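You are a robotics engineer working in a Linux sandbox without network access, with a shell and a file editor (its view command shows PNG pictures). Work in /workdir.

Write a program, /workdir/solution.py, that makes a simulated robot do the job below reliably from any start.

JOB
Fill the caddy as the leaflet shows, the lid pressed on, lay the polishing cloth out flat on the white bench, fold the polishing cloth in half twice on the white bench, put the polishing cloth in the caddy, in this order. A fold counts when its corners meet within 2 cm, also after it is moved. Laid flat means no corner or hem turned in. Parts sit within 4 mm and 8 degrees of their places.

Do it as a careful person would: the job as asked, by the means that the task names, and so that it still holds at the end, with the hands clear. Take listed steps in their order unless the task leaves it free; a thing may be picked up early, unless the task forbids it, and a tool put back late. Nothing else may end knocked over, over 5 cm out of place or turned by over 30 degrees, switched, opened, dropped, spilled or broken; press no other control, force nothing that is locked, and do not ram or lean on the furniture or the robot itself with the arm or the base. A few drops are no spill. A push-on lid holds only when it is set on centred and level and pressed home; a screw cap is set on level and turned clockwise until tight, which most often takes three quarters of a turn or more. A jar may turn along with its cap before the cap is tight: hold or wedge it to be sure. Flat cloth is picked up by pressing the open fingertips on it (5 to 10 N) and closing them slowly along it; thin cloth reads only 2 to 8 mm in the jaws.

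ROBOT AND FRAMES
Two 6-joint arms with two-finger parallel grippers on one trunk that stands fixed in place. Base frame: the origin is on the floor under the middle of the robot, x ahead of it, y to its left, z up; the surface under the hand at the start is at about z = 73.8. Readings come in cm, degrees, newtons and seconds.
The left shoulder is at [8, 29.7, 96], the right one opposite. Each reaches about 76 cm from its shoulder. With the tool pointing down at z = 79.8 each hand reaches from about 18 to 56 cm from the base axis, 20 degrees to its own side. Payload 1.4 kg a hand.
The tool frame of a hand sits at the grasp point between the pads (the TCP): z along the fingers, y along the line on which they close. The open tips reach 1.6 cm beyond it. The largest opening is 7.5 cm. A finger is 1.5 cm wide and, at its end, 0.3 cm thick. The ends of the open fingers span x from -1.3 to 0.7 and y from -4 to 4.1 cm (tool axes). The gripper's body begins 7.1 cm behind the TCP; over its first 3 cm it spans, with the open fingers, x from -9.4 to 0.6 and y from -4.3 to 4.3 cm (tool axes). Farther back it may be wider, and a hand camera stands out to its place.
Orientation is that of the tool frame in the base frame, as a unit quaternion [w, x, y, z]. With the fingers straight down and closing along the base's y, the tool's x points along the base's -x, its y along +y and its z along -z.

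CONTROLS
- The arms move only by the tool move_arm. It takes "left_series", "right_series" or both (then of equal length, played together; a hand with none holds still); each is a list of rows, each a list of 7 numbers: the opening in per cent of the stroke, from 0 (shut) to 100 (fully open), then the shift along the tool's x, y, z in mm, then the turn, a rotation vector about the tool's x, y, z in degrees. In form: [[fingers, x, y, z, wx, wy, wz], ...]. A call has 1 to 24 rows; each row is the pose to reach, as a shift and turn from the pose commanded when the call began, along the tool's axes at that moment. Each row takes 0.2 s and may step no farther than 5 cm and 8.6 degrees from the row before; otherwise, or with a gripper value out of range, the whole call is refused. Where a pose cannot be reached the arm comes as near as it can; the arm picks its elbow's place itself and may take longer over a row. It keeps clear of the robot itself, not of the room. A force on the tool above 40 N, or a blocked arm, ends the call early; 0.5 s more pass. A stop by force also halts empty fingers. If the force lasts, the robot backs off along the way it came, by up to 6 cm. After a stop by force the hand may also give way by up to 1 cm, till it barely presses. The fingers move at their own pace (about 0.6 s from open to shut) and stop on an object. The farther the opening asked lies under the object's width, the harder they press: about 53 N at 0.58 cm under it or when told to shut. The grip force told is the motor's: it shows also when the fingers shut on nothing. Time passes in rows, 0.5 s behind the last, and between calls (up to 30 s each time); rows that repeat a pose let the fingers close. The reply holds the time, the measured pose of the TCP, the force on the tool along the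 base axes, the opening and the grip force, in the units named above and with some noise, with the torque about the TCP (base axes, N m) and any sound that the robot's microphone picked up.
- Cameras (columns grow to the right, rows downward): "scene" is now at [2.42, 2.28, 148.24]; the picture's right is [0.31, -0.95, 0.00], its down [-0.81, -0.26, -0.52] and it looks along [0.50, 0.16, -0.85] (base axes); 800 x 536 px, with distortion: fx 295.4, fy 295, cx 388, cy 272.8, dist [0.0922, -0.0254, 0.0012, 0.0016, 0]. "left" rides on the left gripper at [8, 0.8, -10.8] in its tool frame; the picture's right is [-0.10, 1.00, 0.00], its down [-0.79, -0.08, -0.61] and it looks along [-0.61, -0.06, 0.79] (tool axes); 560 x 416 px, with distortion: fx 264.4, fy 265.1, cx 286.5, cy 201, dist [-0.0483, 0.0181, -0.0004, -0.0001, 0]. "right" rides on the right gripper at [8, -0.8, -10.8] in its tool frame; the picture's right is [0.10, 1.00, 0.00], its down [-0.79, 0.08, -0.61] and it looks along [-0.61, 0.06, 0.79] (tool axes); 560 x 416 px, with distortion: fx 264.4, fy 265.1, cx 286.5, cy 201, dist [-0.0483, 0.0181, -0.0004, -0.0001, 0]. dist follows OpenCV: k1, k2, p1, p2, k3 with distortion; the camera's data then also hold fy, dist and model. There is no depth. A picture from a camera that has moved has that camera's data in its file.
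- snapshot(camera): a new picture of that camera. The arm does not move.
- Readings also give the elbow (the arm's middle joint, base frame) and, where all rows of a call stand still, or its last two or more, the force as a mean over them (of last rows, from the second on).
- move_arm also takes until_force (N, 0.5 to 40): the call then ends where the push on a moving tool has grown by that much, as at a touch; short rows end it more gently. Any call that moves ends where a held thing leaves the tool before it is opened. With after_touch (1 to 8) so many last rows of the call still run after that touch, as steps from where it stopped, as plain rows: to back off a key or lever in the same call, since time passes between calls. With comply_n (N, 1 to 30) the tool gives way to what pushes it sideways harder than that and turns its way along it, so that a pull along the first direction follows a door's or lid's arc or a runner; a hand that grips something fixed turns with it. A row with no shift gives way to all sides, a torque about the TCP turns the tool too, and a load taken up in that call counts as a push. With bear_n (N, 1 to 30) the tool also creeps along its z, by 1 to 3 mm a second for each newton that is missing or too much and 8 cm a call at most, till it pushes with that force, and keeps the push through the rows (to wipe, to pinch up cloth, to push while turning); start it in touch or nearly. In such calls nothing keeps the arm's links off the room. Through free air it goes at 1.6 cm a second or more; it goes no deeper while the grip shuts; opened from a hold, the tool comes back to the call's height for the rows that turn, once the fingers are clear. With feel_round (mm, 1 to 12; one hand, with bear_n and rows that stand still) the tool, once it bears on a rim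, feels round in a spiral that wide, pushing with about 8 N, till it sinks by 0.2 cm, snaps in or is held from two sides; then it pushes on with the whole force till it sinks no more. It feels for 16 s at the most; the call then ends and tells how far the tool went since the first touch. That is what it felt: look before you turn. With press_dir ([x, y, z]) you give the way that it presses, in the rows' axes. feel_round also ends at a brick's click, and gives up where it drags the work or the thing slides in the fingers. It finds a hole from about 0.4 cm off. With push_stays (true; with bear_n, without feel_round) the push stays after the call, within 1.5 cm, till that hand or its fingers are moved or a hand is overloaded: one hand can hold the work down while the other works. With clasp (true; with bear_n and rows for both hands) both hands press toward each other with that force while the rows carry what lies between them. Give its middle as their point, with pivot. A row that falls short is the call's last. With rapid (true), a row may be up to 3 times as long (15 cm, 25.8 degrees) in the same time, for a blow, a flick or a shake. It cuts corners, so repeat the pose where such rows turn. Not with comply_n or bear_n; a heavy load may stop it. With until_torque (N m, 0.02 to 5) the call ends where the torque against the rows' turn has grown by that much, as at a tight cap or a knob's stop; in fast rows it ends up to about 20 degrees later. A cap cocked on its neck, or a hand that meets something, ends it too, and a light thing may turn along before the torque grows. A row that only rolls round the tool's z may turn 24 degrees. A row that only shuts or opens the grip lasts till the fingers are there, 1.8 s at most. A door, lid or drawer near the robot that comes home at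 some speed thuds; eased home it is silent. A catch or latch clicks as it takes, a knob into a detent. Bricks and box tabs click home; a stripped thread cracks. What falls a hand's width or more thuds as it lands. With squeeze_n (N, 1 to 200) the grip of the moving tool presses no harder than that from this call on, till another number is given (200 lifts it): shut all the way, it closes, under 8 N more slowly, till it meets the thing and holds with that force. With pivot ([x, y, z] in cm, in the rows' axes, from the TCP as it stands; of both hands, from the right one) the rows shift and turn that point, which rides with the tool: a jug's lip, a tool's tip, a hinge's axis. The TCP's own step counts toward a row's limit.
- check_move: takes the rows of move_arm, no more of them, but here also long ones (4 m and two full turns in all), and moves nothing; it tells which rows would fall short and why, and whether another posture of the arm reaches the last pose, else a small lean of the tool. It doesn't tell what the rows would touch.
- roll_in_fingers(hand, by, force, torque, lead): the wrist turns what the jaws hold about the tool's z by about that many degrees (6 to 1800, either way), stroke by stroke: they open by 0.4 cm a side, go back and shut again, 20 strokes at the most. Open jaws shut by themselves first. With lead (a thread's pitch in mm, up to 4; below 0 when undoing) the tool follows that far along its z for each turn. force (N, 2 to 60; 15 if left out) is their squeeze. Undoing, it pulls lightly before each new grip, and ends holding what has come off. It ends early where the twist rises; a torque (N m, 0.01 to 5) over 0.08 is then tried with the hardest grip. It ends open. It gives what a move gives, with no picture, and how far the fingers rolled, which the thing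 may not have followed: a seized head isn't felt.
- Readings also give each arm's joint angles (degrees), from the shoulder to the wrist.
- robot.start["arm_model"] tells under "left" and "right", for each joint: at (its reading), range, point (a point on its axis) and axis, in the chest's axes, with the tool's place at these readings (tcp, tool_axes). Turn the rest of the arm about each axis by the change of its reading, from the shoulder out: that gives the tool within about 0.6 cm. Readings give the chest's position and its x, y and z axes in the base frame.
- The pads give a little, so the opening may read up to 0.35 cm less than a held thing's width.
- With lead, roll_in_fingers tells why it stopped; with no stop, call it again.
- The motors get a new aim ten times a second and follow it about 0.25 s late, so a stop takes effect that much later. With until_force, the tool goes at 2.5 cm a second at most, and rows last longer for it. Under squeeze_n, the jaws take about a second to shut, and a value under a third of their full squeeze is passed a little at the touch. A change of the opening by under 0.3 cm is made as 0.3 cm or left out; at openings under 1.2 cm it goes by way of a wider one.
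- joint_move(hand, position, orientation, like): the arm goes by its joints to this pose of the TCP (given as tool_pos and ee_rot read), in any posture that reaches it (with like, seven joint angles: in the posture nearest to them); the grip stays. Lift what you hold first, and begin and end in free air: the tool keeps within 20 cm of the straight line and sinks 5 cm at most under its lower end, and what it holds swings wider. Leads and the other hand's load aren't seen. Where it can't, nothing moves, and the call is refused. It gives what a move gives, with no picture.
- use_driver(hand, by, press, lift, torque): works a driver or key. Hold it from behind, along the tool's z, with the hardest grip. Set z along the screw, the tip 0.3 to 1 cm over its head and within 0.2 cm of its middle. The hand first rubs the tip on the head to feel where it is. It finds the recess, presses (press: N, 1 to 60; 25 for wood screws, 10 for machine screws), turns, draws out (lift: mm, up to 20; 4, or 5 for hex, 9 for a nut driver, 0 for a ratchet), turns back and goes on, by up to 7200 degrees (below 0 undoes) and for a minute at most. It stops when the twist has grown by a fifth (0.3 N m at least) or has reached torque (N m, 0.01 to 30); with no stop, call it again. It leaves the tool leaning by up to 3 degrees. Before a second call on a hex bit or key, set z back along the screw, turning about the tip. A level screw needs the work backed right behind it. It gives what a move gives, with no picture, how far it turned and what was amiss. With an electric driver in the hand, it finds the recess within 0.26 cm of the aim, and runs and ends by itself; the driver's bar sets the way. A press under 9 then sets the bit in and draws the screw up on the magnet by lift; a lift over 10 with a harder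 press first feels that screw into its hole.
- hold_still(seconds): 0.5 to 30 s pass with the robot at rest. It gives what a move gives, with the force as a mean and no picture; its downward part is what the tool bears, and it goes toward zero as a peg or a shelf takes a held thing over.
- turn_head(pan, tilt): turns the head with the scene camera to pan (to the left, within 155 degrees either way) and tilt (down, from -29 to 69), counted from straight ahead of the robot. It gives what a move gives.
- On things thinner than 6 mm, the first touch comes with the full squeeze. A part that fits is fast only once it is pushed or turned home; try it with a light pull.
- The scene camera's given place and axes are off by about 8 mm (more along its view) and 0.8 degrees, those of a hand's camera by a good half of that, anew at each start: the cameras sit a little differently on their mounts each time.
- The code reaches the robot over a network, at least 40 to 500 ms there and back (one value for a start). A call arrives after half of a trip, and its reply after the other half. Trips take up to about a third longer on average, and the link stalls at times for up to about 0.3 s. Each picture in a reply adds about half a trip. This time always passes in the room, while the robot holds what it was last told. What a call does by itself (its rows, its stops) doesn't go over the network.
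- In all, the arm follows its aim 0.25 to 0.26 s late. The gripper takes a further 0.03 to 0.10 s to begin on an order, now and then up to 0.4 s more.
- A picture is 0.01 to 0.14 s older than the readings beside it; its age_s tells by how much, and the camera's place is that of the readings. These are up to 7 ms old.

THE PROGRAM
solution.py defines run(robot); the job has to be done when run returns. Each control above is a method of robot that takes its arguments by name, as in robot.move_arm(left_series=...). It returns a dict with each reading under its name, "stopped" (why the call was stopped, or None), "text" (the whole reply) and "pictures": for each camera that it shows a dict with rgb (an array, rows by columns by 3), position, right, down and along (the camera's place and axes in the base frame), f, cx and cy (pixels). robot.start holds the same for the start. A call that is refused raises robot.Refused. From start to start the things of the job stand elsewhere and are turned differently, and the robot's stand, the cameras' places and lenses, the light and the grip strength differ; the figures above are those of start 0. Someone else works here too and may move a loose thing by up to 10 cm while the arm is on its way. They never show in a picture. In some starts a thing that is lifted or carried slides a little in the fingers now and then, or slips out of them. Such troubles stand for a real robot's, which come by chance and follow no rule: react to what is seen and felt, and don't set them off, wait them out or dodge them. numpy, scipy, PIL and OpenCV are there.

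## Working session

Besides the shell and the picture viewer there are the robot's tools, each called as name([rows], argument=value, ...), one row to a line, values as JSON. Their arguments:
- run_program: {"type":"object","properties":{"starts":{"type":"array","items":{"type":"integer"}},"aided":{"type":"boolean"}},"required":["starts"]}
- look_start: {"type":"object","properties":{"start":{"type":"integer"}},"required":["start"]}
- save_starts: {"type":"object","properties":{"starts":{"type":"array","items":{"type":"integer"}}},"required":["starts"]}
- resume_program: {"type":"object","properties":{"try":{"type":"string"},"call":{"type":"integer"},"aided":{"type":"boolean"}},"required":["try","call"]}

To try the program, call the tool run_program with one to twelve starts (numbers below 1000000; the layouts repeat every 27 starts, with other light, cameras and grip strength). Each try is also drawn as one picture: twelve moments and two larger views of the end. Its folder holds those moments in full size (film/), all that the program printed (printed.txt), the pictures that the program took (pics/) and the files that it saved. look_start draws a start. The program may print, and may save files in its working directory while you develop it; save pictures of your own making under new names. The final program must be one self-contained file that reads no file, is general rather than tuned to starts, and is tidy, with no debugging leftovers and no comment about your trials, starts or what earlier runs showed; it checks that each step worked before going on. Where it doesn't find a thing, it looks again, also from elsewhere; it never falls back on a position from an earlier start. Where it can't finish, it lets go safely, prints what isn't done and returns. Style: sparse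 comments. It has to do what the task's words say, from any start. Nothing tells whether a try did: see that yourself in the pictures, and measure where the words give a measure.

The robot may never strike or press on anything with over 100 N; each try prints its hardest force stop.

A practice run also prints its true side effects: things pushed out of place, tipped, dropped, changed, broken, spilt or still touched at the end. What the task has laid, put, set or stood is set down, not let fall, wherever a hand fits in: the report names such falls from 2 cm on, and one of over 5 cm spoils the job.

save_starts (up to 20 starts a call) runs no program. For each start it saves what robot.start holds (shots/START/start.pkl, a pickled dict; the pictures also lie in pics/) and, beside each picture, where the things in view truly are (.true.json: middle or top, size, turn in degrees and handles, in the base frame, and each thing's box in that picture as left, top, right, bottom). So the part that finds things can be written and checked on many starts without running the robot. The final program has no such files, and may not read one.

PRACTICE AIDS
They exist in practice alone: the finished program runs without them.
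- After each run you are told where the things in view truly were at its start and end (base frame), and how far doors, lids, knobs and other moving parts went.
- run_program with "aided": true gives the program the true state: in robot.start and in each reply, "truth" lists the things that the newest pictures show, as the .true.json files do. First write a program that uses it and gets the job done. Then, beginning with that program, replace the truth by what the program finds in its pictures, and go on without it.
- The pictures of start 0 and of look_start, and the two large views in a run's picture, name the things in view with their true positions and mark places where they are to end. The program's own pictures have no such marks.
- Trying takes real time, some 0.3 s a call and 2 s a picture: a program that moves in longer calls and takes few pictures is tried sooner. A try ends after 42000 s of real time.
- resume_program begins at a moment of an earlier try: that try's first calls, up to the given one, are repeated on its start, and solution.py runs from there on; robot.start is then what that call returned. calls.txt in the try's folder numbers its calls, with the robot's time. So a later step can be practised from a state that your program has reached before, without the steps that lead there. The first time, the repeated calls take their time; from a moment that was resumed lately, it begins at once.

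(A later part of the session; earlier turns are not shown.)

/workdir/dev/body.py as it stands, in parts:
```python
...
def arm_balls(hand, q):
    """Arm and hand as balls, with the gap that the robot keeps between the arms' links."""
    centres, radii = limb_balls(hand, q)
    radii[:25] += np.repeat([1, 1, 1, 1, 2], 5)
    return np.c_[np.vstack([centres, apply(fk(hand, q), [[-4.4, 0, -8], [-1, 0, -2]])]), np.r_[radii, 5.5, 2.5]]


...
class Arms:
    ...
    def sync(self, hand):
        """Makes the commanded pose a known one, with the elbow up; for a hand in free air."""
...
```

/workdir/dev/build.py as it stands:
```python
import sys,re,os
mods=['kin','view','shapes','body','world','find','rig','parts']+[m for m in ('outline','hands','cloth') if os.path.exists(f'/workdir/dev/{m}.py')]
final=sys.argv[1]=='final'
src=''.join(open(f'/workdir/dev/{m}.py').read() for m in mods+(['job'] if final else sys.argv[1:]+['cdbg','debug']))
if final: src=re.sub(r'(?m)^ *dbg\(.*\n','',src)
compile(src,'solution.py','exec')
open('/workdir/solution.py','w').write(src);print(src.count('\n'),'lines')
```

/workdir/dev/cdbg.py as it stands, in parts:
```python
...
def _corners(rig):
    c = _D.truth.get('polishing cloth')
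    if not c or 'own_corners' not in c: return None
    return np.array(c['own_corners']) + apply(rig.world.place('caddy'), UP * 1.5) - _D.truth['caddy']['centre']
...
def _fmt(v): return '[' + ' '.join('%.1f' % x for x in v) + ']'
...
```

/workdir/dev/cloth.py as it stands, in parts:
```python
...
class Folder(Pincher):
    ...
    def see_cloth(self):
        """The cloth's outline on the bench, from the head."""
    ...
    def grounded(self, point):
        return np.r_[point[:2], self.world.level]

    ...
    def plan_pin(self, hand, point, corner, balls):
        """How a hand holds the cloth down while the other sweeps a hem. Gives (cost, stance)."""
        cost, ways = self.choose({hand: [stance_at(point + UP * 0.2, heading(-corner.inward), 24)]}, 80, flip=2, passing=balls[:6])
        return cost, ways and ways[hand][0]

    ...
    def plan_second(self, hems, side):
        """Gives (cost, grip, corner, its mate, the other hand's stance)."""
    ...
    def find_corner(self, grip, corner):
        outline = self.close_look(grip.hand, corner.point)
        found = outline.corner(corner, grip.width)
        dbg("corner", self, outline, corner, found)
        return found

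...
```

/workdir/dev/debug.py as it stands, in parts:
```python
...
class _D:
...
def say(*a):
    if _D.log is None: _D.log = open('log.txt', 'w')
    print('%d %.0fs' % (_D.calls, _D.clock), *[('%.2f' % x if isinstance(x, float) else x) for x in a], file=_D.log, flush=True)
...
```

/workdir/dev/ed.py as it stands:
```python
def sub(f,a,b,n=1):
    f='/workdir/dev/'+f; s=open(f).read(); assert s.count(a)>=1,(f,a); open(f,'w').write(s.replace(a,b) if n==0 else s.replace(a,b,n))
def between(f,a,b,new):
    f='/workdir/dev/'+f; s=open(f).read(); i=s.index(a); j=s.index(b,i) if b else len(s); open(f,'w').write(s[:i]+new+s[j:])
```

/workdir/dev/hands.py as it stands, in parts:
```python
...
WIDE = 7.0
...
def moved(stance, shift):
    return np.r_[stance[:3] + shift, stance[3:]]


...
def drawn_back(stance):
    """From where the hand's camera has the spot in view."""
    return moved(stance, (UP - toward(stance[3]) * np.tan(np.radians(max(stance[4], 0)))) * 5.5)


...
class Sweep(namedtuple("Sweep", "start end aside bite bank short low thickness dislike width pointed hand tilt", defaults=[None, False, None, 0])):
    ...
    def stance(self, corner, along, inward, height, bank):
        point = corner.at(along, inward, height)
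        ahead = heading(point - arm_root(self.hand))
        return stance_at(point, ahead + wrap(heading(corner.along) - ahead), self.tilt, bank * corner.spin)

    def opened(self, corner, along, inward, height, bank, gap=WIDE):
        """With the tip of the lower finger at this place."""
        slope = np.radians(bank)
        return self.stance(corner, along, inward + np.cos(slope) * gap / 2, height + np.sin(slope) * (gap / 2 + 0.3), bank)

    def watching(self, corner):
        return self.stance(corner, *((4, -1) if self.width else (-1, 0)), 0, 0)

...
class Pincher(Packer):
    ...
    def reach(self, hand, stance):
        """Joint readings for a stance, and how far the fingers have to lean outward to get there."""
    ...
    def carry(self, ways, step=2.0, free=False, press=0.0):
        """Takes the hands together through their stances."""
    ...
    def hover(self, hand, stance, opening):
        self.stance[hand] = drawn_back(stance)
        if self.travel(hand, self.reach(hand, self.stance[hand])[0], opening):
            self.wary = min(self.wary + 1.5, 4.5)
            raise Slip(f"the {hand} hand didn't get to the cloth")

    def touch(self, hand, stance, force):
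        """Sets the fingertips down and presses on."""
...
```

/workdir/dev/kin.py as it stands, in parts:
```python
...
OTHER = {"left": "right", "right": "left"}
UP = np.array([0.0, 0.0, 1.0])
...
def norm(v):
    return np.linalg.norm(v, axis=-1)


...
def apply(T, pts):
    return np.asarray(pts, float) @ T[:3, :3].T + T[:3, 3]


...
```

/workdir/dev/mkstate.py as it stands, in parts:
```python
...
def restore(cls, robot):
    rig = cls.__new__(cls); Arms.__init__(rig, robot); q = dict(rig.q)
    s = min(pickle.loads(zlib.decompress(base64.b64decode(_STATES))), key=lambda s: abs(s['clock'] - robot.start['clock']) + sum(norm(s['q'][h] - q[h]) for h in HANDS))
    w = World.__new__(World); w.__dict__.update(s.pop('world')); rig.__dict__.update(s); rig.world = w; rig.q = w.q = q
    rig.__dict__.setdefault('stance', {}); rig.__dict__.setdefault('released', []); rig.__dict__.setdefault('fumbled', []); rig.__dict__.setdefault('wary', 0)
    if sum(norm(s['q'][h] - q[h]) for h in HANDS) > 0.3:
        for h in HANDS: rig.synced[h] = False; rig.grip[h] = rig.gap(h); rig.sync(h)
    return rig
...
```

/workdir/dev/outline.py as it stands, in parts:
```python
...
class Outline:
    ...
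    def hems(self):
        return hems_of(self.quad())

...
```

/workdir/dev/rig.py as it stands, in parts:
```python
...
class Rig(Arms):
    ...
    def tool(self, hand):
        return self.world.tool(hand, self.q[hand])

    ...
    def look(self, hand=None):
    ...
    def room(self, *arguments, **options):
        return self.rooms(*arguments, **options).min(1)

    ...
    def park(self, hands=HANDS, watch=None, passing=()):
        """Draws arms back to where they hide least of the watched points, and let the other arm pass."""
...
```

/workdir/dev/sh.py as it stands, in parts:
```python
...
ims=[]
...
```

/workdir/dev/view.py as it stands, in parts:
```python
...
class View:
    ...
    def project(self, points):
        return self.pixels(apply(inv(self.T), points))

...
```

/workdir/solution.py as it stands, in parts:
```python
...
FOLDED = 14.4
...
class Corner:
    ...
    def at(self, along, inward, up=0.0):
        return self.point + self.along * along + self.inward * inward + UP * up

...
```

```bash
cd /workdir/dev && cat > c21.py <<'EOF'

def trial(rig, grip, corner, tag, steps):
    hand = grip.hand
    way = [grip.opened(corner, *s[:4]) for s in steps]
    leans = [rig.reach(hand, s)[1] for s in way]; room = rig.room(hand, [rig.reach(hand, s)[0] for s in way], WIDE, skip=['cloth'])
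    if max(leans) > 6 or room.min() < 0.1: say('TRIAL skip', tag, leans, room); return
    rig.grip[hand] = WIDE; rig.touch(hand, way[0], 2)
    dz = rig.tips(hand)[2] - way[0][2]; way = [moved(s, UP * dz) for s in way]
    A = np.array([corner.along, corner.inward, UP]); P0 = _corners(rig); near = norm(P0 - corner.at(12, 0)) < 8; ims, out = [], []
    for s, w in zip(steps[1:], way[1:]):
        if rig.carry({hand: [w]}, 0.5, press=s[4]): out.append('stuck'); break
        if s[5]:
            v = rig.look(hand); T = rig.tool(hand)
            tips = apply(T, np.array([[0.6, k * 3.5, 1.5] for k in (1, -1)])); tip = tips[np.argmin(tips[:, 2])]; u = v.project(tip).astype(int)
            im = np.pad(v.rgb, ((120, 120), (120, 120), (0, 0)))[u[1]:u[1] + 240, u[0]:u[0] + 240]
            im = cv2.warpAffine(im, cv2.getRotationMatrix2D((120, 120), 0.6 * w[5], 1.3), (240, 240))[50:180, 40:200].copy()
            cv2.putText(im, '%s t%d b%d' % (tag, grip.tilt, s[3]), (2, 125), 0, 0.4, (255, 0, 255), 1); ims.append(im)
            out += ['|', _fmt((A @ (rig.tips(hand) - w[:3]))[1:])] + [_fmt(np.r_[(A @ (p - p0))[:2], p[2] - rig.world.level]) for p, p0 in zip(_corners(rig)[near], P0[near])]
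    if ims: cv2.imwrite('w%03d.jpg' % _D.calls, np.hstack(ims)[:, :, ::-1])
    rig.carry({hand: [moved(rig.stance[hand], -corner.inward * 3 + UP * 0.5), drawn_back(grip.watching(corner))]}); rig.sync(hand)
    say('TRIAL', tag, 't%d' % grip.tilt, *[_fmt((A @ (p - rig.grounded(corner.point)))[1:]) for p in P0[near]], *out)

def run(robot):
    rig = restore(Folder, robot)
    outline = rig.see_cloth()
    cost, grip, corner, mate, pin = rig.plan_second(outline.hems(), rig.sides[0])
    rig.hover(grip.hand, grip.watching(corner), WIDE); rig.hover(OTHER[grip.hand], pin, WIDE); rig.touch(OTHER[grip.hand], pin, 4)
    for tag, tilt in TRIALS:
        corner = rig.find_corner(grip, corner) or corner
        trial(rig, grip._replace(tilt=tilt), corner, tag, COURSES[tag])
COURSES = dict(
    N=[(11.5, -0.7, 0, 8), (11.5, 0.6, -0.2, 8, 1.5, 1), (11.5, 0.8, 0, 56, 0.5, 1), (7.5, 1.2, 0, 56, 0.5, 1), (11.5, 2.2, 0.2, 56, 0, 1)],
    R=[(11.5, -0.7, 0, 8), (11.5, 0.6, -0.2, 8, 1.5, 1), (11.5, 0.9, 0.5, 56, 0, 1), (7.5, 1.4, 0.3, 56, 0, 1), (11.5, 2.2, 0.2, 56, 0, 1)])
TRIALS = [('N', 12), ('N', -10), ('R', 12), ('R', -10), ('N', 0), ('R', 0)]
MAXN = 7; LIMIT = 1500
EOF
python build.py state c21 && cat mt.py sh.py | head -50
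```

```text
3098 lines
# montage: per start, images from the last first fold on.  mt.py run kinds count scale starts...
import sys,glob,os,cv2,numpy as np
run,kinds,count,H=int(sys.argv[1]),sys.argv[2],int(sys.argv[3]),int(sys.argv[4]);rows=[]
for s in sys.argv[5:]:
    s,*at=s.split(':');d='/workdir/runs/%03d_start%s/'%(run,s)
    n=int(at[0]) if at else int([l for l in open(d+'log.txt') if ' FOLD ' in l and ' tow ' in l][-1].split()[0])
    F=sorted([(int(os.path.basename(f)[1:].split('_')[0].split('.')[0]),f) for f in glob.glob(d+'[%s][0-9]*.jpg'%kinds)]);row=[]
    for k,f in [x for x in F if x[0]>=n][:count]:
        im=cv2.imread(f)
        if 'top' in f: im=im[:,50:380]
        if os.path.basename(f)[0]=='k': im=im[40:280,40:280]
        im=cv2.resize(im,None,fx=H/im.shape[0],fy=H/im.shape[0]);cv2.putText(im,'%s %d'%(s,k),(3,13),0,.45,(255,0,255),1);row.append(im)
    rows.append(np.hstack(row))
W=max(r.shape[1] for r in rows);cv2.imwrite('/workdir/v/a.png',np.vstack([np.pad(r,((0,0),(0,W-r.shape[1]),(0,0))) for r in rows]))
from lib import *
# sh.py cols scale run:start:call,call ...
ims=[]
for a in sys.argv[3:]:
    n,s,c=a.split(':');d=run_dir(n,s)
    for k in c.split(','):
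        if '-' in k and k[0].isdigit():
            lo,hi=map(int,k.split('-'));ks=[x for x in looks(d) if lo<=x<=hi]
        elif k.isdigit(): ks=[int(k)]
        else:
            ims+=[label(cv2.imread(f)[:,:,::-1],os.path.basename(f)[:-4]) for f in sorted(glob.glob(f'{d}/{k}*.jpg'))];continue
        for x in ks:
            im=get_view(d,x).rgb
            if im.shape[1]==800: im=im[20:436,120:680]
            ims.append(label(im,f'{s}:{x}'))
montage(ims,int(sys.argv[1]),scale=float(sys.argv[2]))
```

resume_program(try="120_start149", call=347, aided=true)

```text
start 149: the program ran to its end; ended at 651 s after 15 calls; force stops 0; side effects: wk cloth is still touched; picture: runs/122_start149/film.png
truly, at the start (base frame, cm): caddy middle [50.2, -36.1, 76.1], turned -97.0 degrees; beeswax tin middle [51.2, 0.6, 76.8], turned 15.0 degrees; round wax brush middle [64.7, -13.8, 80.1], turned -127.0 degrees; small oil flask middle [34.9, -18.2, 78.7], turned 148.0 degrees; cork block middle [42.6, -12.4, 77.0], turned 74.0 degrees; tin lid middle [37.1, 2.1, 75.1], turned -96.0 degrees; polishing cloth middle [47.1, 21.7, 76.9], its own corners [[51.0, 19.1, 74.7], [58.5, 24.7, 77.2], [47.0, 27.3, 74.7], [37.0, 15.6, 74.7]], 21% lying open; white bench top [63.0, -1.7, 74.6], turned -94.0 degrees; caddy top [46.2, -35.6, 75.2], turned -97.0 degrees; brush stand middle [55.2, -14.1, 75.8], turned -94.0 degrees
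truly, at the end (base frame, cm): caddy middle [50.2, -36.1, 76.1], turned -97.0 degrees; beeswax tin middle [61.7, -30.2, 77.4], turned -23.0 degrees; round wax brush middle [61.1, -35.4, 80.7], turned -159.0 degrees; small oil flask middle [60.7, -39.8, 79.3], turned 10.0 degrees; cork block middle [59.9, -45.2, 77.6], turned 83.0 degrees; tin lid middle [61.7, -30.2, 79.3], turned -144.0 degrees; polishing cloth middle [43.6, 13.6, 74.9], its own corners [[54.9, 25.4, 74.7], [54.3, 25.3, 75.3], [46.2, -2.1, 76.1], [46.1, -1.5, 75.8]], 50% lying open; caddy top [46.2, -35.6, 75.2], turned -97.0 degrees; brush stand middle [55.2, -14.1, 75.8], turned -94.0 degrees; leaflet middle [82.5, -2.6, 87.9], turned -95.0 degrees
F50 real 42s
```

```bash
cd /workdir/dev && grep "TRIAL" ../runs/122*/log.txt | cut -c1-250; grep -n "JOINT_MIN\b.*=\|JOINT_MAX.*=" kin.py
```

```text
10 648s TRIAL skip N [0, 0, 0, 0, 0] [-0.48 -1.5   1.47  1.06  1.67]
11 648s TRIAL skip N [3, 2, 29, 21, 27] [-0.71 -1.78  2.03  1.81  2.14]
12 648s TRIAL skip R [0, 0, 0, 0, 0] [-0.48 -1.5   1.84  1.27  1.67]
13 648s TRIAL skip R [3, 2, 29, 21, 27] [-0.7  -1.78  2.53  2.11  2.14]
14 648s TRIAL skip N [0, 0, 17, 9, 15] [-0.65 -1.85  1.7   1.57  1.84]
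15 648s TRIAL skip R [0, 0, 17, 9, 15] [-0.65 -1.85  2.2   1.87  1.84]
107:JOINT_MIN = np.array([-145.0, -52, 27, -87, -86, -116])
108:JOINT_MAX = np.array([145.0, 116, 172, 87, 86, 116])
```

```bash
cd /workdir/dev && python - <<'EOF'
from ed import *
sub('c21.py',"skip=['cloth'])","skip=['cloth', OTHER[hand]])")
between('c21.py',"    rig.hover(grip.hand","COURSES =",'''    for hand, corner in ((grip.hand, corner), (OTHER[grip.hand], mate)):
        grip = grip._replace(hand=hand)
        balls = [arm_balls(hand, rig.reach(hand, grip._replace(tilt=t).opened(corner, a, 1, 0, 8))[0]) for t in (0, 12) for a in (8, 12)]
        pin = rig.plan_pin(OTHER[hand], corner.at(FOLDED / 2, 18), corner, balls)[1]
        rig.hover(grip.hand, grip.watching(corner), WIDE); rig.hover(OTHER[grip.hand], pin, WIDE); rig.touch(OTHER[grip.hand], pin, 4)
        for tag, tilt in TRIALS[hand]:
            corner = rig.find_corner(grip, corner) or corner
            trial(rig, grip._replace(tilt=tilt), corner, tag, COURSES[tag])
        rig.carry({OTHER[hand]: [moved(pin, UP * 6)]}); rig.park()
''')
between('c21.py',"TRIALS = [","MAXN","TRIALS = dict(left=[('N', 12), ('R', 12)], right=[('N', 12), ('R', 12), ('N', 0), ('N', -10)])\n")
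EOF
python build.py state c21
```

```text
3103 lines
```

resume_program(try="120_start149", call=347, aided=true)

```text
start 149: the program ran to its end; ended at 821 s after 108 calls; force stops 0; side effects: none; picture: runs/123_start149/film.png
truly, at the start (base frame, cm): caddy middle [50.2, -36.1, 76.1], turned -97.0 degrees; beeswax tin middle [51.2, 0.6, 76.8], turned 15.0 degrees; round wax brush middle [64.7, -13.8, 80.1], turned -127.0 degrees; small oil flask middle [34.9, -18.2, 78.7], turned 148.0 degrees; cork block middle [42.6, -12.4, 77.0], turned 74.0 degrees; tin lid middle [37.1, 2.1, 75.1], turned -96.0 degrees; polishing cloth middle [47.1, 21.7, 76.9], its own corners [[51.0, 19.1, 74.7], [58.5, 24.7, 77.2], [47.0, 27.3, 74.7], [37.0, 15.6, 74.7]], 21% lying open; white bench top [63.0, -1.7, 74.6], turned -94.0 degrees; caddy top [46.2, -35.6, 75.2], turned -97.0 degrees; brush stand middle [55.2, -14.1, 75.8], turned -94.0 degrees
truly, at the end (base frame, cm): caddy middle [50.2, -36.1, 76.1], turned -97.0 degrees; beeswax tin middle [61.7, -30.2, 77.4], turned -23.0 degrees; round wax brush middle [61.1, -35.4, 80.7], turned -159.0 degrees; small oil flask middle [60.7, -39.8, 79.3], turned 10.0 degrees; cork block middle [59.9, -45.2, 77.6], turned 83.0 degrees; tin lid middle [61.7, -30.2, 79.3], turned -144.0 degrees; polishing cloth middle [43.7, 13.6, 74.9], its own corners [[53.5, 26.1, 74.7], [53.8, 25.5, 75.0], [46.7, -2.3, 75.1], [47.5, -1.8, 75.4]], 50% lying open; white bench top [63.0, -1.7, 74.6], turned -94.0 degrees; caddy top [46.2, -35.6, 75.2], turned -97.0 degrees
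F50 real 490s
```

```bash
cd /workdir/dev && grep "TRIAL" ../runs/123*/log.txt | cut -c1-330; cat > wv.py <<'EOF'
import sys,glob,cv2,numpy as np
F=sorted(sum([glob.glob('/workdir/runs/%s*/w[0-9]*.jpg'%a) for a in sys.argv[2:]],[]));ims=[cv2.imread(f) for f in F];W=max(i.shape[1] for i in ims)
ims=[np.pad(i,((0,2),(0,W-i.shape[1]+6),(0,0))) for i in ims];n=int(sys.argv[1]);ims+=[ims[0]*0]*(-len(ims)%n)
cv2.imwrite('/workdir/v/a.png',np.vstack([np.hstack(ims[k:k+n]) for k in range(0,len(ims),n)]))
EOF
python wv.py 2 123
```

```text
23 669s TRIAL N t12 [0.3 0.1] [0.6 0.7] | [-0.5 -0.0] [0.0 0.1 0.1] [-0.1 0.0 0.7] | [0.1 0.0] [-0.3 1.5 0.1] [-0.2 0.8 1.4] | [0.3 -0.2] [-1.6 -0.3 0.1] [-0.8 -0.2 0.3] | [-0.2 0.2] [0.2 0.5 1.5] [-0.0 0.5 2.4]
36 690s TRIAL R t12 [0.2 0.1] [0.4 0.4] | [-0.3 -0.1] [0.2 0.2 0.1] [0.1 0.3 0.4] | [-0.0 0.0] [-0.4 0.9 0.1] [-0.2 1.1 1.6] | [0.3 -0.2] [-4.8 0.1 0.1] [-2.8 0.7 0.1] | [-0.2 0.1] [-1.6 -0.2 0.1] [-0.3 0.5 2.4]
63 744s TRIAL N t12 [-0.6 1.4] [-0.0 1.2] | [-1.5 0.1] [0.0 0.0 1.4] [0.0 0.0 1.2] | [-0.7 -0.3] [0.0 0.2 1.3] [0.1 0.1 1.2] | [-0.3 -0.2] [-1.3 -0.5 0.3] [-1.6 -0.4 0.5] | [-0.2 -0.0] [0.9 2.2 0.7] [1.1 2.1 0.7]
77 766s TRIAL R t12 [-0.6 0.6] [0.1 0.8] | [-1.2 0.1] [0.0 0.0 0.6] [0.0 0.0 0.8] | [-0.1 -0.2] [-0.4 0.4 0.8] [-0.2 -0.0 1.0] | [-0.1 -0.1] [-1.6 -0.7 0.7] [-1.2 -0.7 1.0] | [-0.0 -0.2] [0.2 0.1 0.6] [0.4 0.1 0.9]
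91 788s TRIAL N t0 [-0.5 0.6] [0.2 0.9] | [-1.2 0.1] [0.0 0.0 0.6] [0.0 0.0 0.9] | [-0.3 -0.3] [-0.5 0.6 0.6] [-0.3 0.1 0.9] | [-0.3 -0.1] [-1.2 -0.1 0.3] [-1.0 -0.2 0.5] | [0.1 -0.1] [0.9 2.6 0.7] [0.8 2.3 0.2]
104 808s TRIAL N t-10 [-0.5 0.5] [0.5 0.8] | [-1.0 0.3] [0.0 0.0 0.5] [0.0 0.0 0.8] | [-0.2 -0.3] [-0.0 0.9 0.6] [-0.1 0.2 0.8] | [-0.3 -0.5] [-0.8 0.1 0.4] [-0.7 -0.4 0.8] | [0.0 -0.0] [0.6 2.2 1.3] [0.4 1.7 0.5]
```

View /workdir/v/a.png

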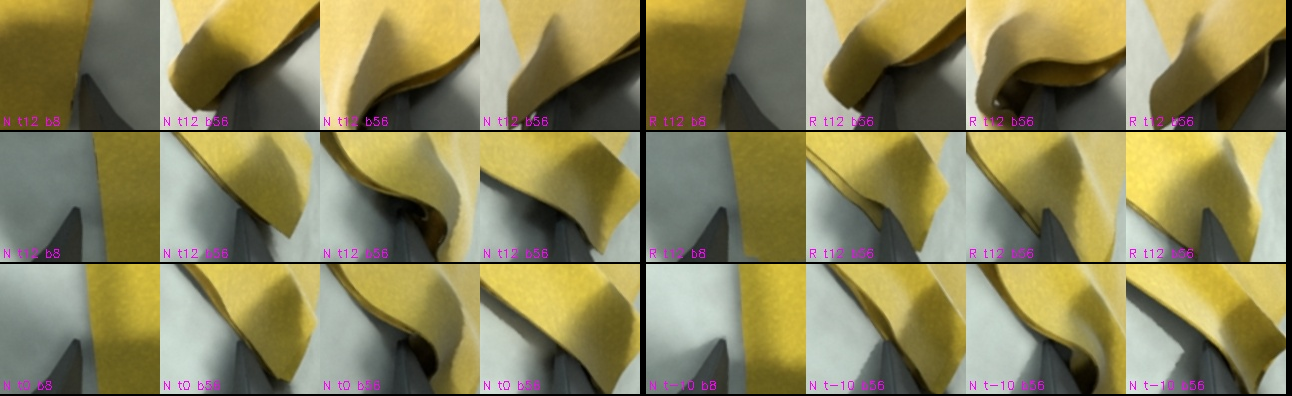

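```bash
cd /workdir/runs && for n in $(seq 28 50); do d=$(ls -d $(printf %03d $n)_* | head -1); echo "$n $(ls -d $(printf %03d $n)_* | sed 's/.*start//' | tr '\n' ' ') $(stat -c %y $d/calls.txt | cut -c6-16)"; done; sed -n 150,290p ../dev/cloth_hang.txt
```

```text
28 7  01-01 00:00
29 7  01-01 00:00
30 7  01-01 00:00
31 7  01-01 00:00
32 7  01-01 00:00
33 7  01-01 00:00
34 7  01-01 00:00
35 7  01-01 00:00
36 7  01-01 00:00
37 7  01-01 00:00
38 7  01-01 00:00
39 7  01-01 00:00
40 7  01-01 00:00
41 7  01-01 00:00
42 7  01-01 00:00
43 7  01-01 00:00
44 0 10 11 4 8 9  01-01 00:00
45 7  01-01 00:00
46 0 10 11 14 15 3 4 8  01-01 00:00
47 7  01-01 00:00
48 7  01-01 00:00
49 7  01-01 00:00
50 7  01-01 00:00
        both = len(hands) == 2
        half = norm(self.stance["left"][:3] - self.stance["right"][:3]) / 2 if both else 0.0
        length = 28.0 if both else 38.0
        trials = []
        for turn, aside, run, drag in itertools.product(turns, (0, 3, -3, 6, -6), (0, -3, -6), (8, 4, 0)):
            way = rot_z(turn) @ self.site[:3, 0]
            end = middle + way * (length / 2 - 1.5 + run) + across * aside
            strip = plane_grid(pose(rot_z(heading(way)), end - way * (length / 2 - 1)), (length / 2 + 1, max(half + 1, 6)), 1)
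            cost = self.crowding(strip.reshape(-1, 3)) + max(0, 2 - self.distance(strip[0] - way * drag + UP, ["cloth"]).min())
            trials.append((cost + (aside / 4) ** 2 + (run / 2) ** 2 - 2 * abs(way @ across) - drag / 2, way, end, drag))
        best = (np.inf, None)
        for cost, way, end, drag in sorted(trials, key=lambda trial: trial[0]):
            if cost + 3 < best[0]:
                profile = ((length + drag, length + 6), (length + drag - 1, length + 1), (length - 5, length - 7),
                           (6, 4.5), (2.5, 1.5), (0, 0.8), (-5, 0.6))
                ways = {}
                for hand in hands:
                    azimuth = self.stance[hand][3] + wrap(heading(way) + 90 - self.stance[hand][3], 180)
                    ways[hand] = [np.r_[end + across * SIDE[hand] * half - way * back + UP * z, azimuth] for back, z in profile]
                strain, ways = self.choose(ways, 80, pinching=False)
                if cost + strain < best[0]:
                    best = (cost + strain, ways)
        dbg("lay", self, *best)
        if best[1] is None:
            raise Slip("there is no way to lay the cloth")
        self.carry({hand: way[:-1] for hand, way in best[1].items()})
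        self.let_go({hand: way[-1] for hand, way in best[1].items()})

    def spread(self, outline, luck):
        """Lifts the cloth by one or two tips and lays it down again, more open than before."""
        hold, ways = self.best_hold(outline, luck)
        self.released = [(tip.point, 0.0) for tip in hold.values()]
        for hand in sorted(hold, key=lambda hand: -hold[hand].square):
            self.take_tip(hand, ways[hand][0], hold[hand])
        self.carry({hand: way[1:3] for hand, way in ways.items()})
        if len(hold) == 2:
            self.stretch()
        hands = [hand for hand in hold if self.has_cloth(hand)]
        if not hands:
            raise Slip("the cloth has slipped")
        self.park([hand for hand in hold if hand not in hands])
        turns = range(0, 360, 30)
        if len(hands) == 2:
            a, b = hold["left"].point, hold["right"].point
            turns = [180 * ((outline.points.mean(0) - a) @ left_of(a - b) < 0)]
        self.lay(hands, turns)
        self.released = [(self.stance[hand][:3], hold[hand].square) for hand in hands]

    # Folding

    def take_side(self, hand, stance, ends, opening, force):
        """Pinches at the stance, gone along with the two corners of a side to where a close look shows them."""
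        def find(outline):
            found = [outline.corner(end, (along * sign, inward)) for end, sign in zip(ends, (1, -1))]
            dbg("corner", self, outline, ends, found)
            if None in found:
                return None
            (a, _), (b, _) = found
            turn = rot_z(heading(b - a) - heading(along))
            return moved(stance, ((a + b) / 2 + turn @ (stance[:3] - middle) - stance[:3]) * LEVEL)

        along, middle = unit(ends[1] - ends[0]), ends.mean(0)
        inward = left_of(along)
        return self.take(hand, stance, find, inward, opening, force, 9.0, 0.0)

    def trail_ways(self, starts, way, place, turn):
        """Ways that lift the cloth by a crease and draw it out, crease first, over the place."""
        middle = np.mean([start[:3] for start in starts.values()], 0)
        way = rot_z(turn) @ way
        return {hand: [start, moved(start, UP * 18)]
                + [np.r_[place + rot_z(turn) @ (start[:3] - middle) + way * ahead + UP * z, start[3] + turn] for ahead, z in TRAIL]
                for hand, start in starts.items()}

    def fold(self, outline, sides):
        """Lifts the cloth by its middle line, so that the halves hang together. Gives the crease's side."""
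        box = outline.box()
        best = (np.inf,)
        for out in np.vstack([box[1], -box[1]]):
            if sides and out @ sides[0] > -0.7:
                continue
            for team in [{hand: out} for hand in HANDS] if sides else [{"left": out, "right": -out}]:
                ends = {hand: box_side(*box, side) for hand, side in team.items()}
                starts = {hand: np.r_[self.grounded(ends[hand].mean(0)) - side * INSET[len(sides)], heading(-side)]
                          for hand, side in team.items()}
                for way in (left_of(out), -left_of(out)):
                    turn = wrap(heading(self.site[:3, 0]) - heading(way), 90)
                    cost, ways = self.choose(self.trail_ways(starts, way, self.site[:3, 3], turn), 8, flip=0.5)
                    if cost < best[0]:
                        best = (cost, ways, ends, [rot_z(turn) @ side for side in sides + [way]])
        if np.isinf(best[0]):
            raise OutOfReach("the cloth lies badly for folding")
        cost, ways, ends, creases = best
        dbg("lay", self, cost, ways)
        for hand, way in ways.items():
            self.take_side(hand, way[0], ends[hand], 3.6, 8)
        self.carry({hand: way[1:2] for hand, way in ways.items()})
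        dbg("peek", self, ways)
        self.carry({hand: way[2:] for hand, way in ways.items()}, 1.5)
        self.let_go({hand: way[-1] for hand, way in ways.items()}, 3.6)
        dbg("folded", self, ways, creases)
        return creases

    def stow(self, outline, sides):
        """Carries the folded cloth by its last crease and draws it out flat in the tray."""
        box = outline.box()
        out = max(np.vstack([box[1], -box[1]]), key=lambda side: side @ sides[1])
        ends = box_side(*box, out)
        start = np.r_[self.grounded(ends.mean(0)) - out * INSET[2], heading(out) + 90]

        def path(hand, quarter):
            caddy = self.world.place("caddy")
            turn = wrap(heading(caddy[:3, 0]) + 90 * quarter - heading(out))
            way = self.trail_ways({hand: start}, out, apply(caddy, TRAY_MIDDLE), turn)[hand]
            return [start, moved(start, UP * 28), moved(way[2], UP * 10)] + way[2:]

        cost, ways, quarter = min(((*self.choose({hand: path(hand, quarter)}, 16), quarter)
                                   for hand in HANDS for quarter in range(4)), key=lambda plan: plan[0])
        dbg("stowplan", self, cost, quarter, ways)
        if ways is None:
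            raise OutOfReach("the folded cloth can't be brought to the caddy")
        (hand, way), = ways.items()
        self.take_side(hand, way[0], ends, 5.0, 8)
        self.carry({hand: way[1:3]}, free=True)
        view = self.look(hand)
        if not self.see_seat(view, None) and not self.track(view, "caddy"):
            self.track(self.look(), "caddy")
        dbg("peek", self, ways)
        way[:, :3] = np.array(path(hand, quarter))[:, :3]
        self.carry({hand: way[2:]}, 1.2)
        self.let_go({hand: way[-1]}, 4.0)
        dbg("folded", self, ways, sides)

    def put_down(self):
        """After a mishap: lowers what the hands hold of the cloth onto the bench."""
        hands = [hand for hand in HANDS if self.has_cloth(hand)]
        if hands:
            self.carry({hand: [np.r_[self.grounded(self.stance[hand]) + UP * 1.5, self.stance[hand][3:]]] for hand in hands})
            self.let_go({hand: self.stance[hand] for hand in hands})

    def pack_cloth(self):
        """Takes the cloth on, step by step, from whatever state it is seen in."""
```

```bash
cd /workdir/runs && grep -l "stowplan\|STOW\|FOLDED\|folded" 0[34]*/log.txt | tr '\n' ' '; echo; grep -h -i "folded" 03[5-9]*/log.txt 04[0-4]*/log.txt | cut -c1-200 | head -30; ls 038_start7 | tr '\n' ' '
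```

```text
031_start7/log.txt 032_start7/log.txt 
calls.txt film film.png k006.jpg k014.jpg k024.jpg log.txt p035.jpg p037.jpg p039.jpg p041.jpg p043.jpg p045.jpg p047.jpg p049.jpg p051.jpg pics printed.txt replies.pkl solution.py 
```

```bash
cd /workdir/runs && grep -l "middle line" 0[2345]*/solution.py | tr '\n' ' '; echo; for n in 031 032 033 034; do echo "== $n"; grep -v "follow\|route\|obs" ${n}_start7/log.txt | cut -c1-200 | head -22; ls ${n}_start7/*.jpg | xargs -n1 basename | tr '\n' ' '; done
```

```text
032_start7/solution.py 033_start7/solution.py 
== 031
3 507s   track None stand 0.39 [81.4  -4.04 75.38] False
3 507s CLOTH 0 area 0.93 flaw 1.62 [28.2 28.9] 0.60 1.20 open 0.94 
3 507s STAGE s3
3 507s   hold 1.80 1.34 l [ 3.1 41.7] 0.59 r [29.2 52.8] 0.31
3 507s   hold 1.79 2.13 l [29.2 52.8] 0.31 r [ 3.1 41.7] 0.59
3 507s   hold 1.64 0.58 l [40.  26.3] 0.53 r [29.2 52.8] 0.31
3 507s   hold 1.64 inf l [ 3.1 41.7] 0.59 r [14.1 16.6] 0.20
3 507s   hold 1.64 0.28 l [14.1 16.6] 0.20 r [ 3.1 41.7] 0.59
3 507s   hold 1.63 inf l [29.2 52.8] 0.31 r [40.  26.3] 0.53
8 518s touch right [-0.05  0.05  0.59]
11 524s pinch right 0.18 [75.39 12.  ]
16 533s touch left [-0.06 -0.   -0.11]
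19 538s pinch left 0.26 [-84.61  12.  ]
21 544s stretch 26.89 24.41
22 545s   lay -0.04 l [44.4 36.1]>[ 9.6 23.4] roll -96>-104 tilt 12 lean 0 r [35.8 59.7]>[ 1.1 47. ] roll 51>18 tilt 12 lean 0
25 554s   peek left [14.6 25.5  1. ] [15.8 25.1  4. ]
26 554s   peek right [ 6.3 48.1  1.1] [ 5.7 49.2  0.1]
29 557s   peek left [ 9.8 23.5  0.8] [14.3 22.7  1.5]
30 557s   peek right [ 1.  46.8  0.7] [ 5.3 49.3  0.1]
35 569s   track None stand 0.81 [55.36 -3.16 75.38] False
35 569s CLOTH 0 area 0.96 flaw 0.84 [29.1 29.1] 1.20 0.80 open 0.97 
35 569s STAGE s35
c003_top.jpg c035_top.jpg c071_top.jpg c094_top.jpg c151_top.jpg k038.jpg k046.jpg k054.jpg k055.jpg k073.jpg k082.jpg p025.jpg p026.jpg p029.jpg p030.jpg p060.jpg p061.jpg p064.jpg p065.jpg p086.jpg p089.jpg p142.jpg p143.jpg p146.jpg p147.jpg == 032
3 570s CLOTH 0 area 0.96 flaw 0.85 [29.1 29.1] 1.20 0.80 open 0.97 
3 570s STAGE s3
3 570s   lay 0.46 l [27.1 27.8]>[31.9 25.1] roll -99>-105 tilt 0 lean 0 r [19.  52.4]>[23.  49.4] roll 40>37 tilt 24 lean 0
6 582s   corner [-1.17  0.43] [-2.1 -1.3]
7 584s touch left [-0.32  0.13 -0.1 ]
11 588s touch left [-0.44  0.04 -0.61]
14 593s pinch left 0.70 [-99.12   0.  ]
16 596s   corner [-0.61  2.03] [-0.33  0.66]
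17 599s touch right [-0.09  0.04 -0.02]
19 601s touch right [-0.1   0.04  0.15]
22 606s pinch right 0.18 [80.88 24.  ]
24 608s   peek left [27.1 28.  18.2] [26.9 26.8  6.8]
25 608s   peek right [19.1 52.1 18. ] [18.5 54.1  5. ]
28 616s   peek left [31.9 25.4  1.2] [23.7 19.7  1. ]
29 616s   peek right [23.2 48.8  1.4] [11.2 46.8  1.3]
32 618s   peek left [32.  25.   1.3] [23.7 19.6  1.2]
33 618s   peek right [23.  49.3  1. ] [11.2 46.7  1.3]
36 620s   FOLDED [[-12.6, 14.5, 1.0], [-12.0, -14.4, 1.3], [-13.0, -13.3, 1.1], [-9.6, 15.3, 1.2]] MEET pairs [3.11 1.49] all 29.8
40 631s CLOTH 1 area 0.51 flaw 0.61 [15.  29.7] 1.30 0.80 open 0.51 MEET pairs [3.11 1.49] all 29.8
40 631s STAGE s40
40 631s   lay 0.00 l [20.9 34.9]>[19.7 40.8] roll 2>10 tilt 0 lean 0
42 638s   corner None [-0.21 -0.26]
c003_top.jpg c040_top.jpg c044_top.jpg c048_top.jpg k006.jpg k016.jpg k042.jpg k046.jpg p024.jpg p025.jpg p028.jpg p029.jpg p032.jpg p033.jpg p035.jpg p036.jpg == 033
5 578s touch left [-0.51  0.23 -0.24]
9 582s touch left [-0.41  0.01 -0.5 ]
14 589s T l 5 4 step tilt 0 len 28.7 off 0.4 gap 0.21 shut [ 1.93 -1.39] up [ 2.41 -1.78] MIS 0.6
17 593s touch left [0.06 0.16 0.23]
20 596s touch left [-0.42 -0.02 -0.45]
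25 602s touch left [-0.16 -0.13 -0.13]
29 606s touch left [-0.39 -0.02 -0.44]
34 613s touch right [-0.01  0.04 -0.42]
36 615s touch right [-0.07 -0.02  0.37]
41 620s T r 5 4 step tilt 12 len 28.8 off 0.4 gap 0.21 shut [ 2.45 -2.63] up [ 2.21 -3.26] MIS -1.1
44 624s touch right [ 0.28 -0.06  0.02]
47 627s touch right [-0.04  0.1   0.4 ]
52 633s touch right [0.02 0.17 0.24]
54 635s touch right [-0.13 -0.2   0.35]
59 640s touch left [-0.18 -0.1  -0.15]
63 644s touch left [-0.38  0.   -0.51]
69 652s T l 5 4 7 tilt 0 len 28.9 off 0.0 gap 0.18 shut [ 1.57 -1.65] up [ 2.24 -2.51] MIS -0.3
72 655s touch left [0.37 0.04 0.19]
76 659s touch left [-0.43  0.05 -0.46]
81 665s touch left [-0.02  0.06  0.03]
84 668s touch left [-0.65 -0.07 -0.4 ]
89 673s touch right [-0.23 -0.11 -0.27]
c651_top.jpg p014.jpg p041.jpg p069.jpg p098.jpg p126.jpg p153.jpg p178.jpg p205.jpg p232.jpg p258.jpg p284.jpg p313.jpg p340.jpg p367.jpg p394.jpg p422.jpg p448.jpg p475.jpg p502.jpg p528.jpg p553.jpg p578.jpg p605.jpg p633.jpg == 034
3 570s CLOTH 0 area 0.96 flaw 0.87 [29.1 29.1] 1.20 0.80 open 0.97 
3 570s STAGE s3
3 570s   lay 0.28 l [13.5 22.7]>[26.4 22.5] roll -104>-108 tilt 0 bank 0 lean 0 r [ 5.1 48.5]>[17.2 47.9] roll 26>33 tilt 12 bank 0 lean 0
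6 579s   corner [-0.13 -0.96]
7 581s touch left [-0.06 -0.04 -0.04]
9 583s touch left [-0.14 -0.02 -0.05]
12 588s pinch left 0.16 [-99.12   0.     0.  ]
14 591s   corner [-0.32  0.44]
15 592s touch right [-0.15 -0.18  0.11]
18 595s touch right [-0.05  0.06  0.37]
21 599s pinch right 0.16 [80.88 12.    0.  ]
23 604s   DOWN l z 37.6 0.16 3[-1.   1.5 38.2] 
24 604s   DOWN r z 36.6 0.16 2[-0.3 -0.3 36. ] 
26 606s stretch 30.31 27.74
27 606s   lay -1.61 l [14.7 17.8]>[22.2 20.5] roll -115>-110 tilt 0 bank 50 lean 0 r [ 5.2 43.9]>[12.7 46.6] roll 20>28 tilt 12 bank -50 lean 0
30 617s   corner None
31 617s   corner None
34 620s   DOWN l z 1.3 0.16 0[-2.  -4.7  0.8] 3[-0.8  0.7  2.5] MEET pairs [5.81 5.96] all 30.9
35 620s   DOWN r z 1.2 0.16 1[ 0.2 -5.5  1.2] 2[-1.3  0.3  0.8] MEET pairs [5.81 6.01] all 31.0
39 625s   DOWN l z 11.5 1.35 0[-1.5 -1.7  0.5] 3[0.  2.3 1.2] MEET pairs [4.41 5.84] all 31.1
40 625s   DOWN r z 10.9 1.35 1[ 1.  -3.6  1.2] 2[-0.5  2.   0.3] MEET pairs [4.41 5.84] all 31.1
43 633s CLOTH 1 area 0.59 flaw 1.89 [17.4 30. ] 1.20 0.80 open 0.58 MEET pairs [4.41 5.84] all 31.1
c003_top.jpg c043_top.jpg c072_top.jpg k006.jpg k014.jpg k030.jpg k031.jpg p023.jpg p024.jpg p034.jpg p035.jpg p039.jpg p040.jpg 
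```

```bash
cd /workdir/runs && grep " T " 033_start7/log.txt | cut -d' ' -f4- | cut -c1-110; grep -n "def run" -A42 033_start7/solution.py | cut -c1-220 | tail -45
```

```text
l 5 4 step tilt 0 len 28.7 off 0.4 gap 0.21 shut [ 1.93 -1.39] up [ 2.41 -1.78] MIS 0.6
r 5 4 step tilt 12 len 28.8 off 0.4 gap 0.21 shut [ 2.45 -2.63] up [ 2.21 -3.26] MIS -1.1
l 5 4 7 tilt 0 len 28.9 off 0.0 gap 0.18 shut [ 1.57 -1.65] up [ 2.24 -2.51] MIS -0.3
r 5 4 7 tilt 12 len 27.7 off 0.3 gap 0.26 shut [ 1.6  -2.42] up [ 1.43 -3.18] MIS -1.8
l 5 8 20 tilt 0 len 28.9 off 0.2 gap 0.18 shut [ 1.68 -1.58] up [ 2.38 -2.2 ] MIS 0.2
r 5 8 20 tilt 12 len 26.3 off -0.2 gap 0.26 shut [ 0.39 -2.02] up [ 0.46 -2.8 ] MIS -2.3
l 3.60 4 step tilt 0 len 28.5 off 0.7 gap 0.18 shut [ 1.85 -1.05] up [ 2.94 -1.37] MIS 1.6
r 3.60 4 step tilt 12 len 26.2 off -0.1 gap 0.21 shut [-0.16 -1.56] up [-0.56 -2.34] MIS -2.9
l 4.30 4 step tilt 0 len 28.5 off 0.4 gap 0.18 shut [ 1.73 -1.13] up [ 2.36 -1.65] MIS 0.7
r 4.30 4 step tilt 0 len 26.0 off -0.4 gap 0.21 shut [-0.08 -1.78] up [-0.42 -2.5 ] MIS -2.9
l 6 4 step tilt 0 len 29.0 off 0.6 gap 0.23 shut [ 3.66 -2.92] up [ 4.25 -3.81] MIS 0.4
r 6 4 step tilt 12 len 27.1 off -0.0 gap 0.31 shut [ 2.34 -6.37] up [ 2.4  -6.03] MIS -3.6
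l 3.60 4 7 tilt 0 len 26.4 off 0.2 gap 0.26 shut [ 0.65 -1.78] up [ 1.19 -2.62] MIS -1.4
r 3.60 4 7 tilt 12 len 26.4 off 0.2 gap 0.23 shut [ 0.96 -1.26] up [ 1.72 -1.74] MIS -0.0
l 4.30 8 step tilt 0 len 22.7 off 0.2 gap 0.34 shut [ 1.78 -1.78] up [ 2.69 -2.58] MIS 0.1
r 4.30 8 step tilt 12 len 25.4 off -0.0 gap 0.21 shut [ 1.48 -1.45] up [ 1.7  -1.94] MIS -0.2
l 4.30 2 7 tilt 0 len 25.2 off 0.1 gap 0.26 shut [ 0.05 -0.99] up [ 0.45 -1.81] MIS -1.4
r 4.30 2 7 tilt 12 len 24.2 off -0.2 gap 0.31 shut [ 2.1  -1.11] up [ 2.19 -1.49] MIS 0.7
l 3.00 4 step tilt 0 len 23.3 off -0.3 gap 0.00 shut [ 0.47 -0.03] up [ 0.4 -0.1] MIS 0.3
r 3.00 4 step tilt 12 len 24.1 off -0.3 gap 0.21 shut [ 0.8  -0.99] up [ 0.78 -1.06] MIS -0.3
l 5 4 step tilt 0 len 22.2 off 0.6 gap 0.21 shut [ 1.06 -1.09] up [ 0.8 -1.5] MIS -0.7
r 5 4 step tilt 12 len 25.9 off -0.3 gap 0.26 shut [ 0.84 -2.25] up [ 1.33 -2.27] MIS -0.9
l 3.60 8 20 tilt 0 len 23.2 off 0.2 gap 0.21 shut [ 0.88 -2.08] up [ 1.03 -2.6 ] MIS -1.6
r 3.60 8 20 tilt 12 len 25.3 off 0.3 gap 0.21 shut [ 1.29 -1.06] up [ 1.6  -1.31] MIS 0.3
2322-            st = np.r_[rig.grounded(E.mean(0)) + inward * 1.6 + along * off, heading(inward)]
2323-            cost, ways = rig.choose({h: [st]}, 4, flip=0.5)
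2324-            if ways is None: continue
2325-            st = ways[h][0]; rig.hover(h, st, opening, 4); rig.touch(h, st, force)
2326-            E0, t0 = C(h), rig.tips(h)
2327-            if mode == 'step': rig.play({h: [(rig.order[h], g) for g in list(np.arange(opening - 0.35, 1.25, -0.35)) + [0, 0]]}, squeeze_n=200)
2328-            else: rig.jaws(h, 0.0, 1, squeeze_n=mode); rig.jaws(h, 0.0, 1, squeeze_n=200)
2329-            E1, t1 = C(h), rig.tips(h)
2330-            rig.carry({h: [moved(st, UP * 3)]}, 1.0)
2331-            E2, t2 = C(h), rig.tips(h); cv2.imwrite('p%03d.jpg' % _D.calls, _D.view.rgb[100:280, 190:380, ::-1])
2332-            say('T', h[0], opening, force, mode, 'tilt', int(st[4]), 'len %.1f' % norm(E0[1] - E0[0]), 'off %.1f' % ((t0 - E0.mean(0)) @ along), 'gap', rig.gap(h), 'shut', (E1 - E0 - t1 + t0) @ along, 'up', (E2 - E0
2333-            rig.carry({h: [moved(st, UP * 1.5)]}, 1.0); rig.jaws(h, 2.5); rig.touch(h, st, 3)
2334-            rig.play({h: [(rig.order[h], g) for g in np.linspace(3, 7.5, 6)]})
2335-            rig.carry({h: [moved(st, UP * 3)]}, 1.0)
2336-            if norm(np.diff(C(h), axis=0))[0] < 29:
2337-                rig.jaws(h, 5); rig.touch(h, st, 3); rig.jaws(h, 7.5); rig.carry({h: [moved(st, UP * 3)]}, 1.0); C(h)
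2338-    dbg('cloth', rig, rig.see_cloth(), [])
2339-
2340-
2341-def _DL(rig, p):
2342-    a = apply(inv(rig.bench), p); return np.round(np.stack([a[..., 0] + BENCH_HALF[0], BENCH_HALF[1] - a[..., 1], a[..., 2]], -1), 1)
2343-def _corners(rig):
2344-    c = _D.truth.get('polishing cloth')
2345-    if not c or 'own_corners' not in c: return None
2346-    return np.array(c['own_corners']) + apply(rig.world.place('caddy'), UP * 1.5) - _D.truth['caddy']['centre']
2347-def _meet(P):
2348-    D = spatial.distance.cdist(P, P)
2349-    return 'MEET pairs %s all %.1f' % (min([D[0, 1], D[2, 3]], [D[0, 3], D[1, 2]], key=max) * np.ones(2), D.max())
2350-def dbg_cloth(rig, o, sides):
2351-    v = _D.view; S = 6
2352-    d, l = np.meshgrid(np.arange(47, -3, -1 / S), np.arange(-1, 64, 1 / S), indexing='ij')
2353-    im = sample(v.rgb, v.project(apply(rig.bench, np.stack([d - BENCH_HALF[0], BENCH_HALF[1] - l, 0 * d], -1))))
2354-    def px(p): a = _DL(rig, v.at_height(v.project(p), rig.world.level)); return np.array([int((a[1] + 1) * S), int((47 - a[0]) * S)])
2355-    for t in o.vertices(): cv2.putText(im, '%.0f' % (100 * t.square), tuple(px(t.point - t.inward * 2) + [-8, 4]), 0, 0.45, (255, 0, 0), 1)
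2356-    P = _corners(rig); f = o.flaw(sides)
2357-    for k, p in enumerate(P if P is not None else []):
--
2450:def run(robot):
2451-    t = _time.time()
2452-    try:
2453-        _run(Spy(robot))
2454-    except Exception:
2455-        say(_tb.format_exc()); print(_tb.format_exc().splitlines()[-1])
2456-    print(' '.join(_D.notes)[-400:], 'real %.0fs' % (_time.time() - t))
2457-    _pickle.dump(_D.replies, open('replies.pkl', 'wb'))
```

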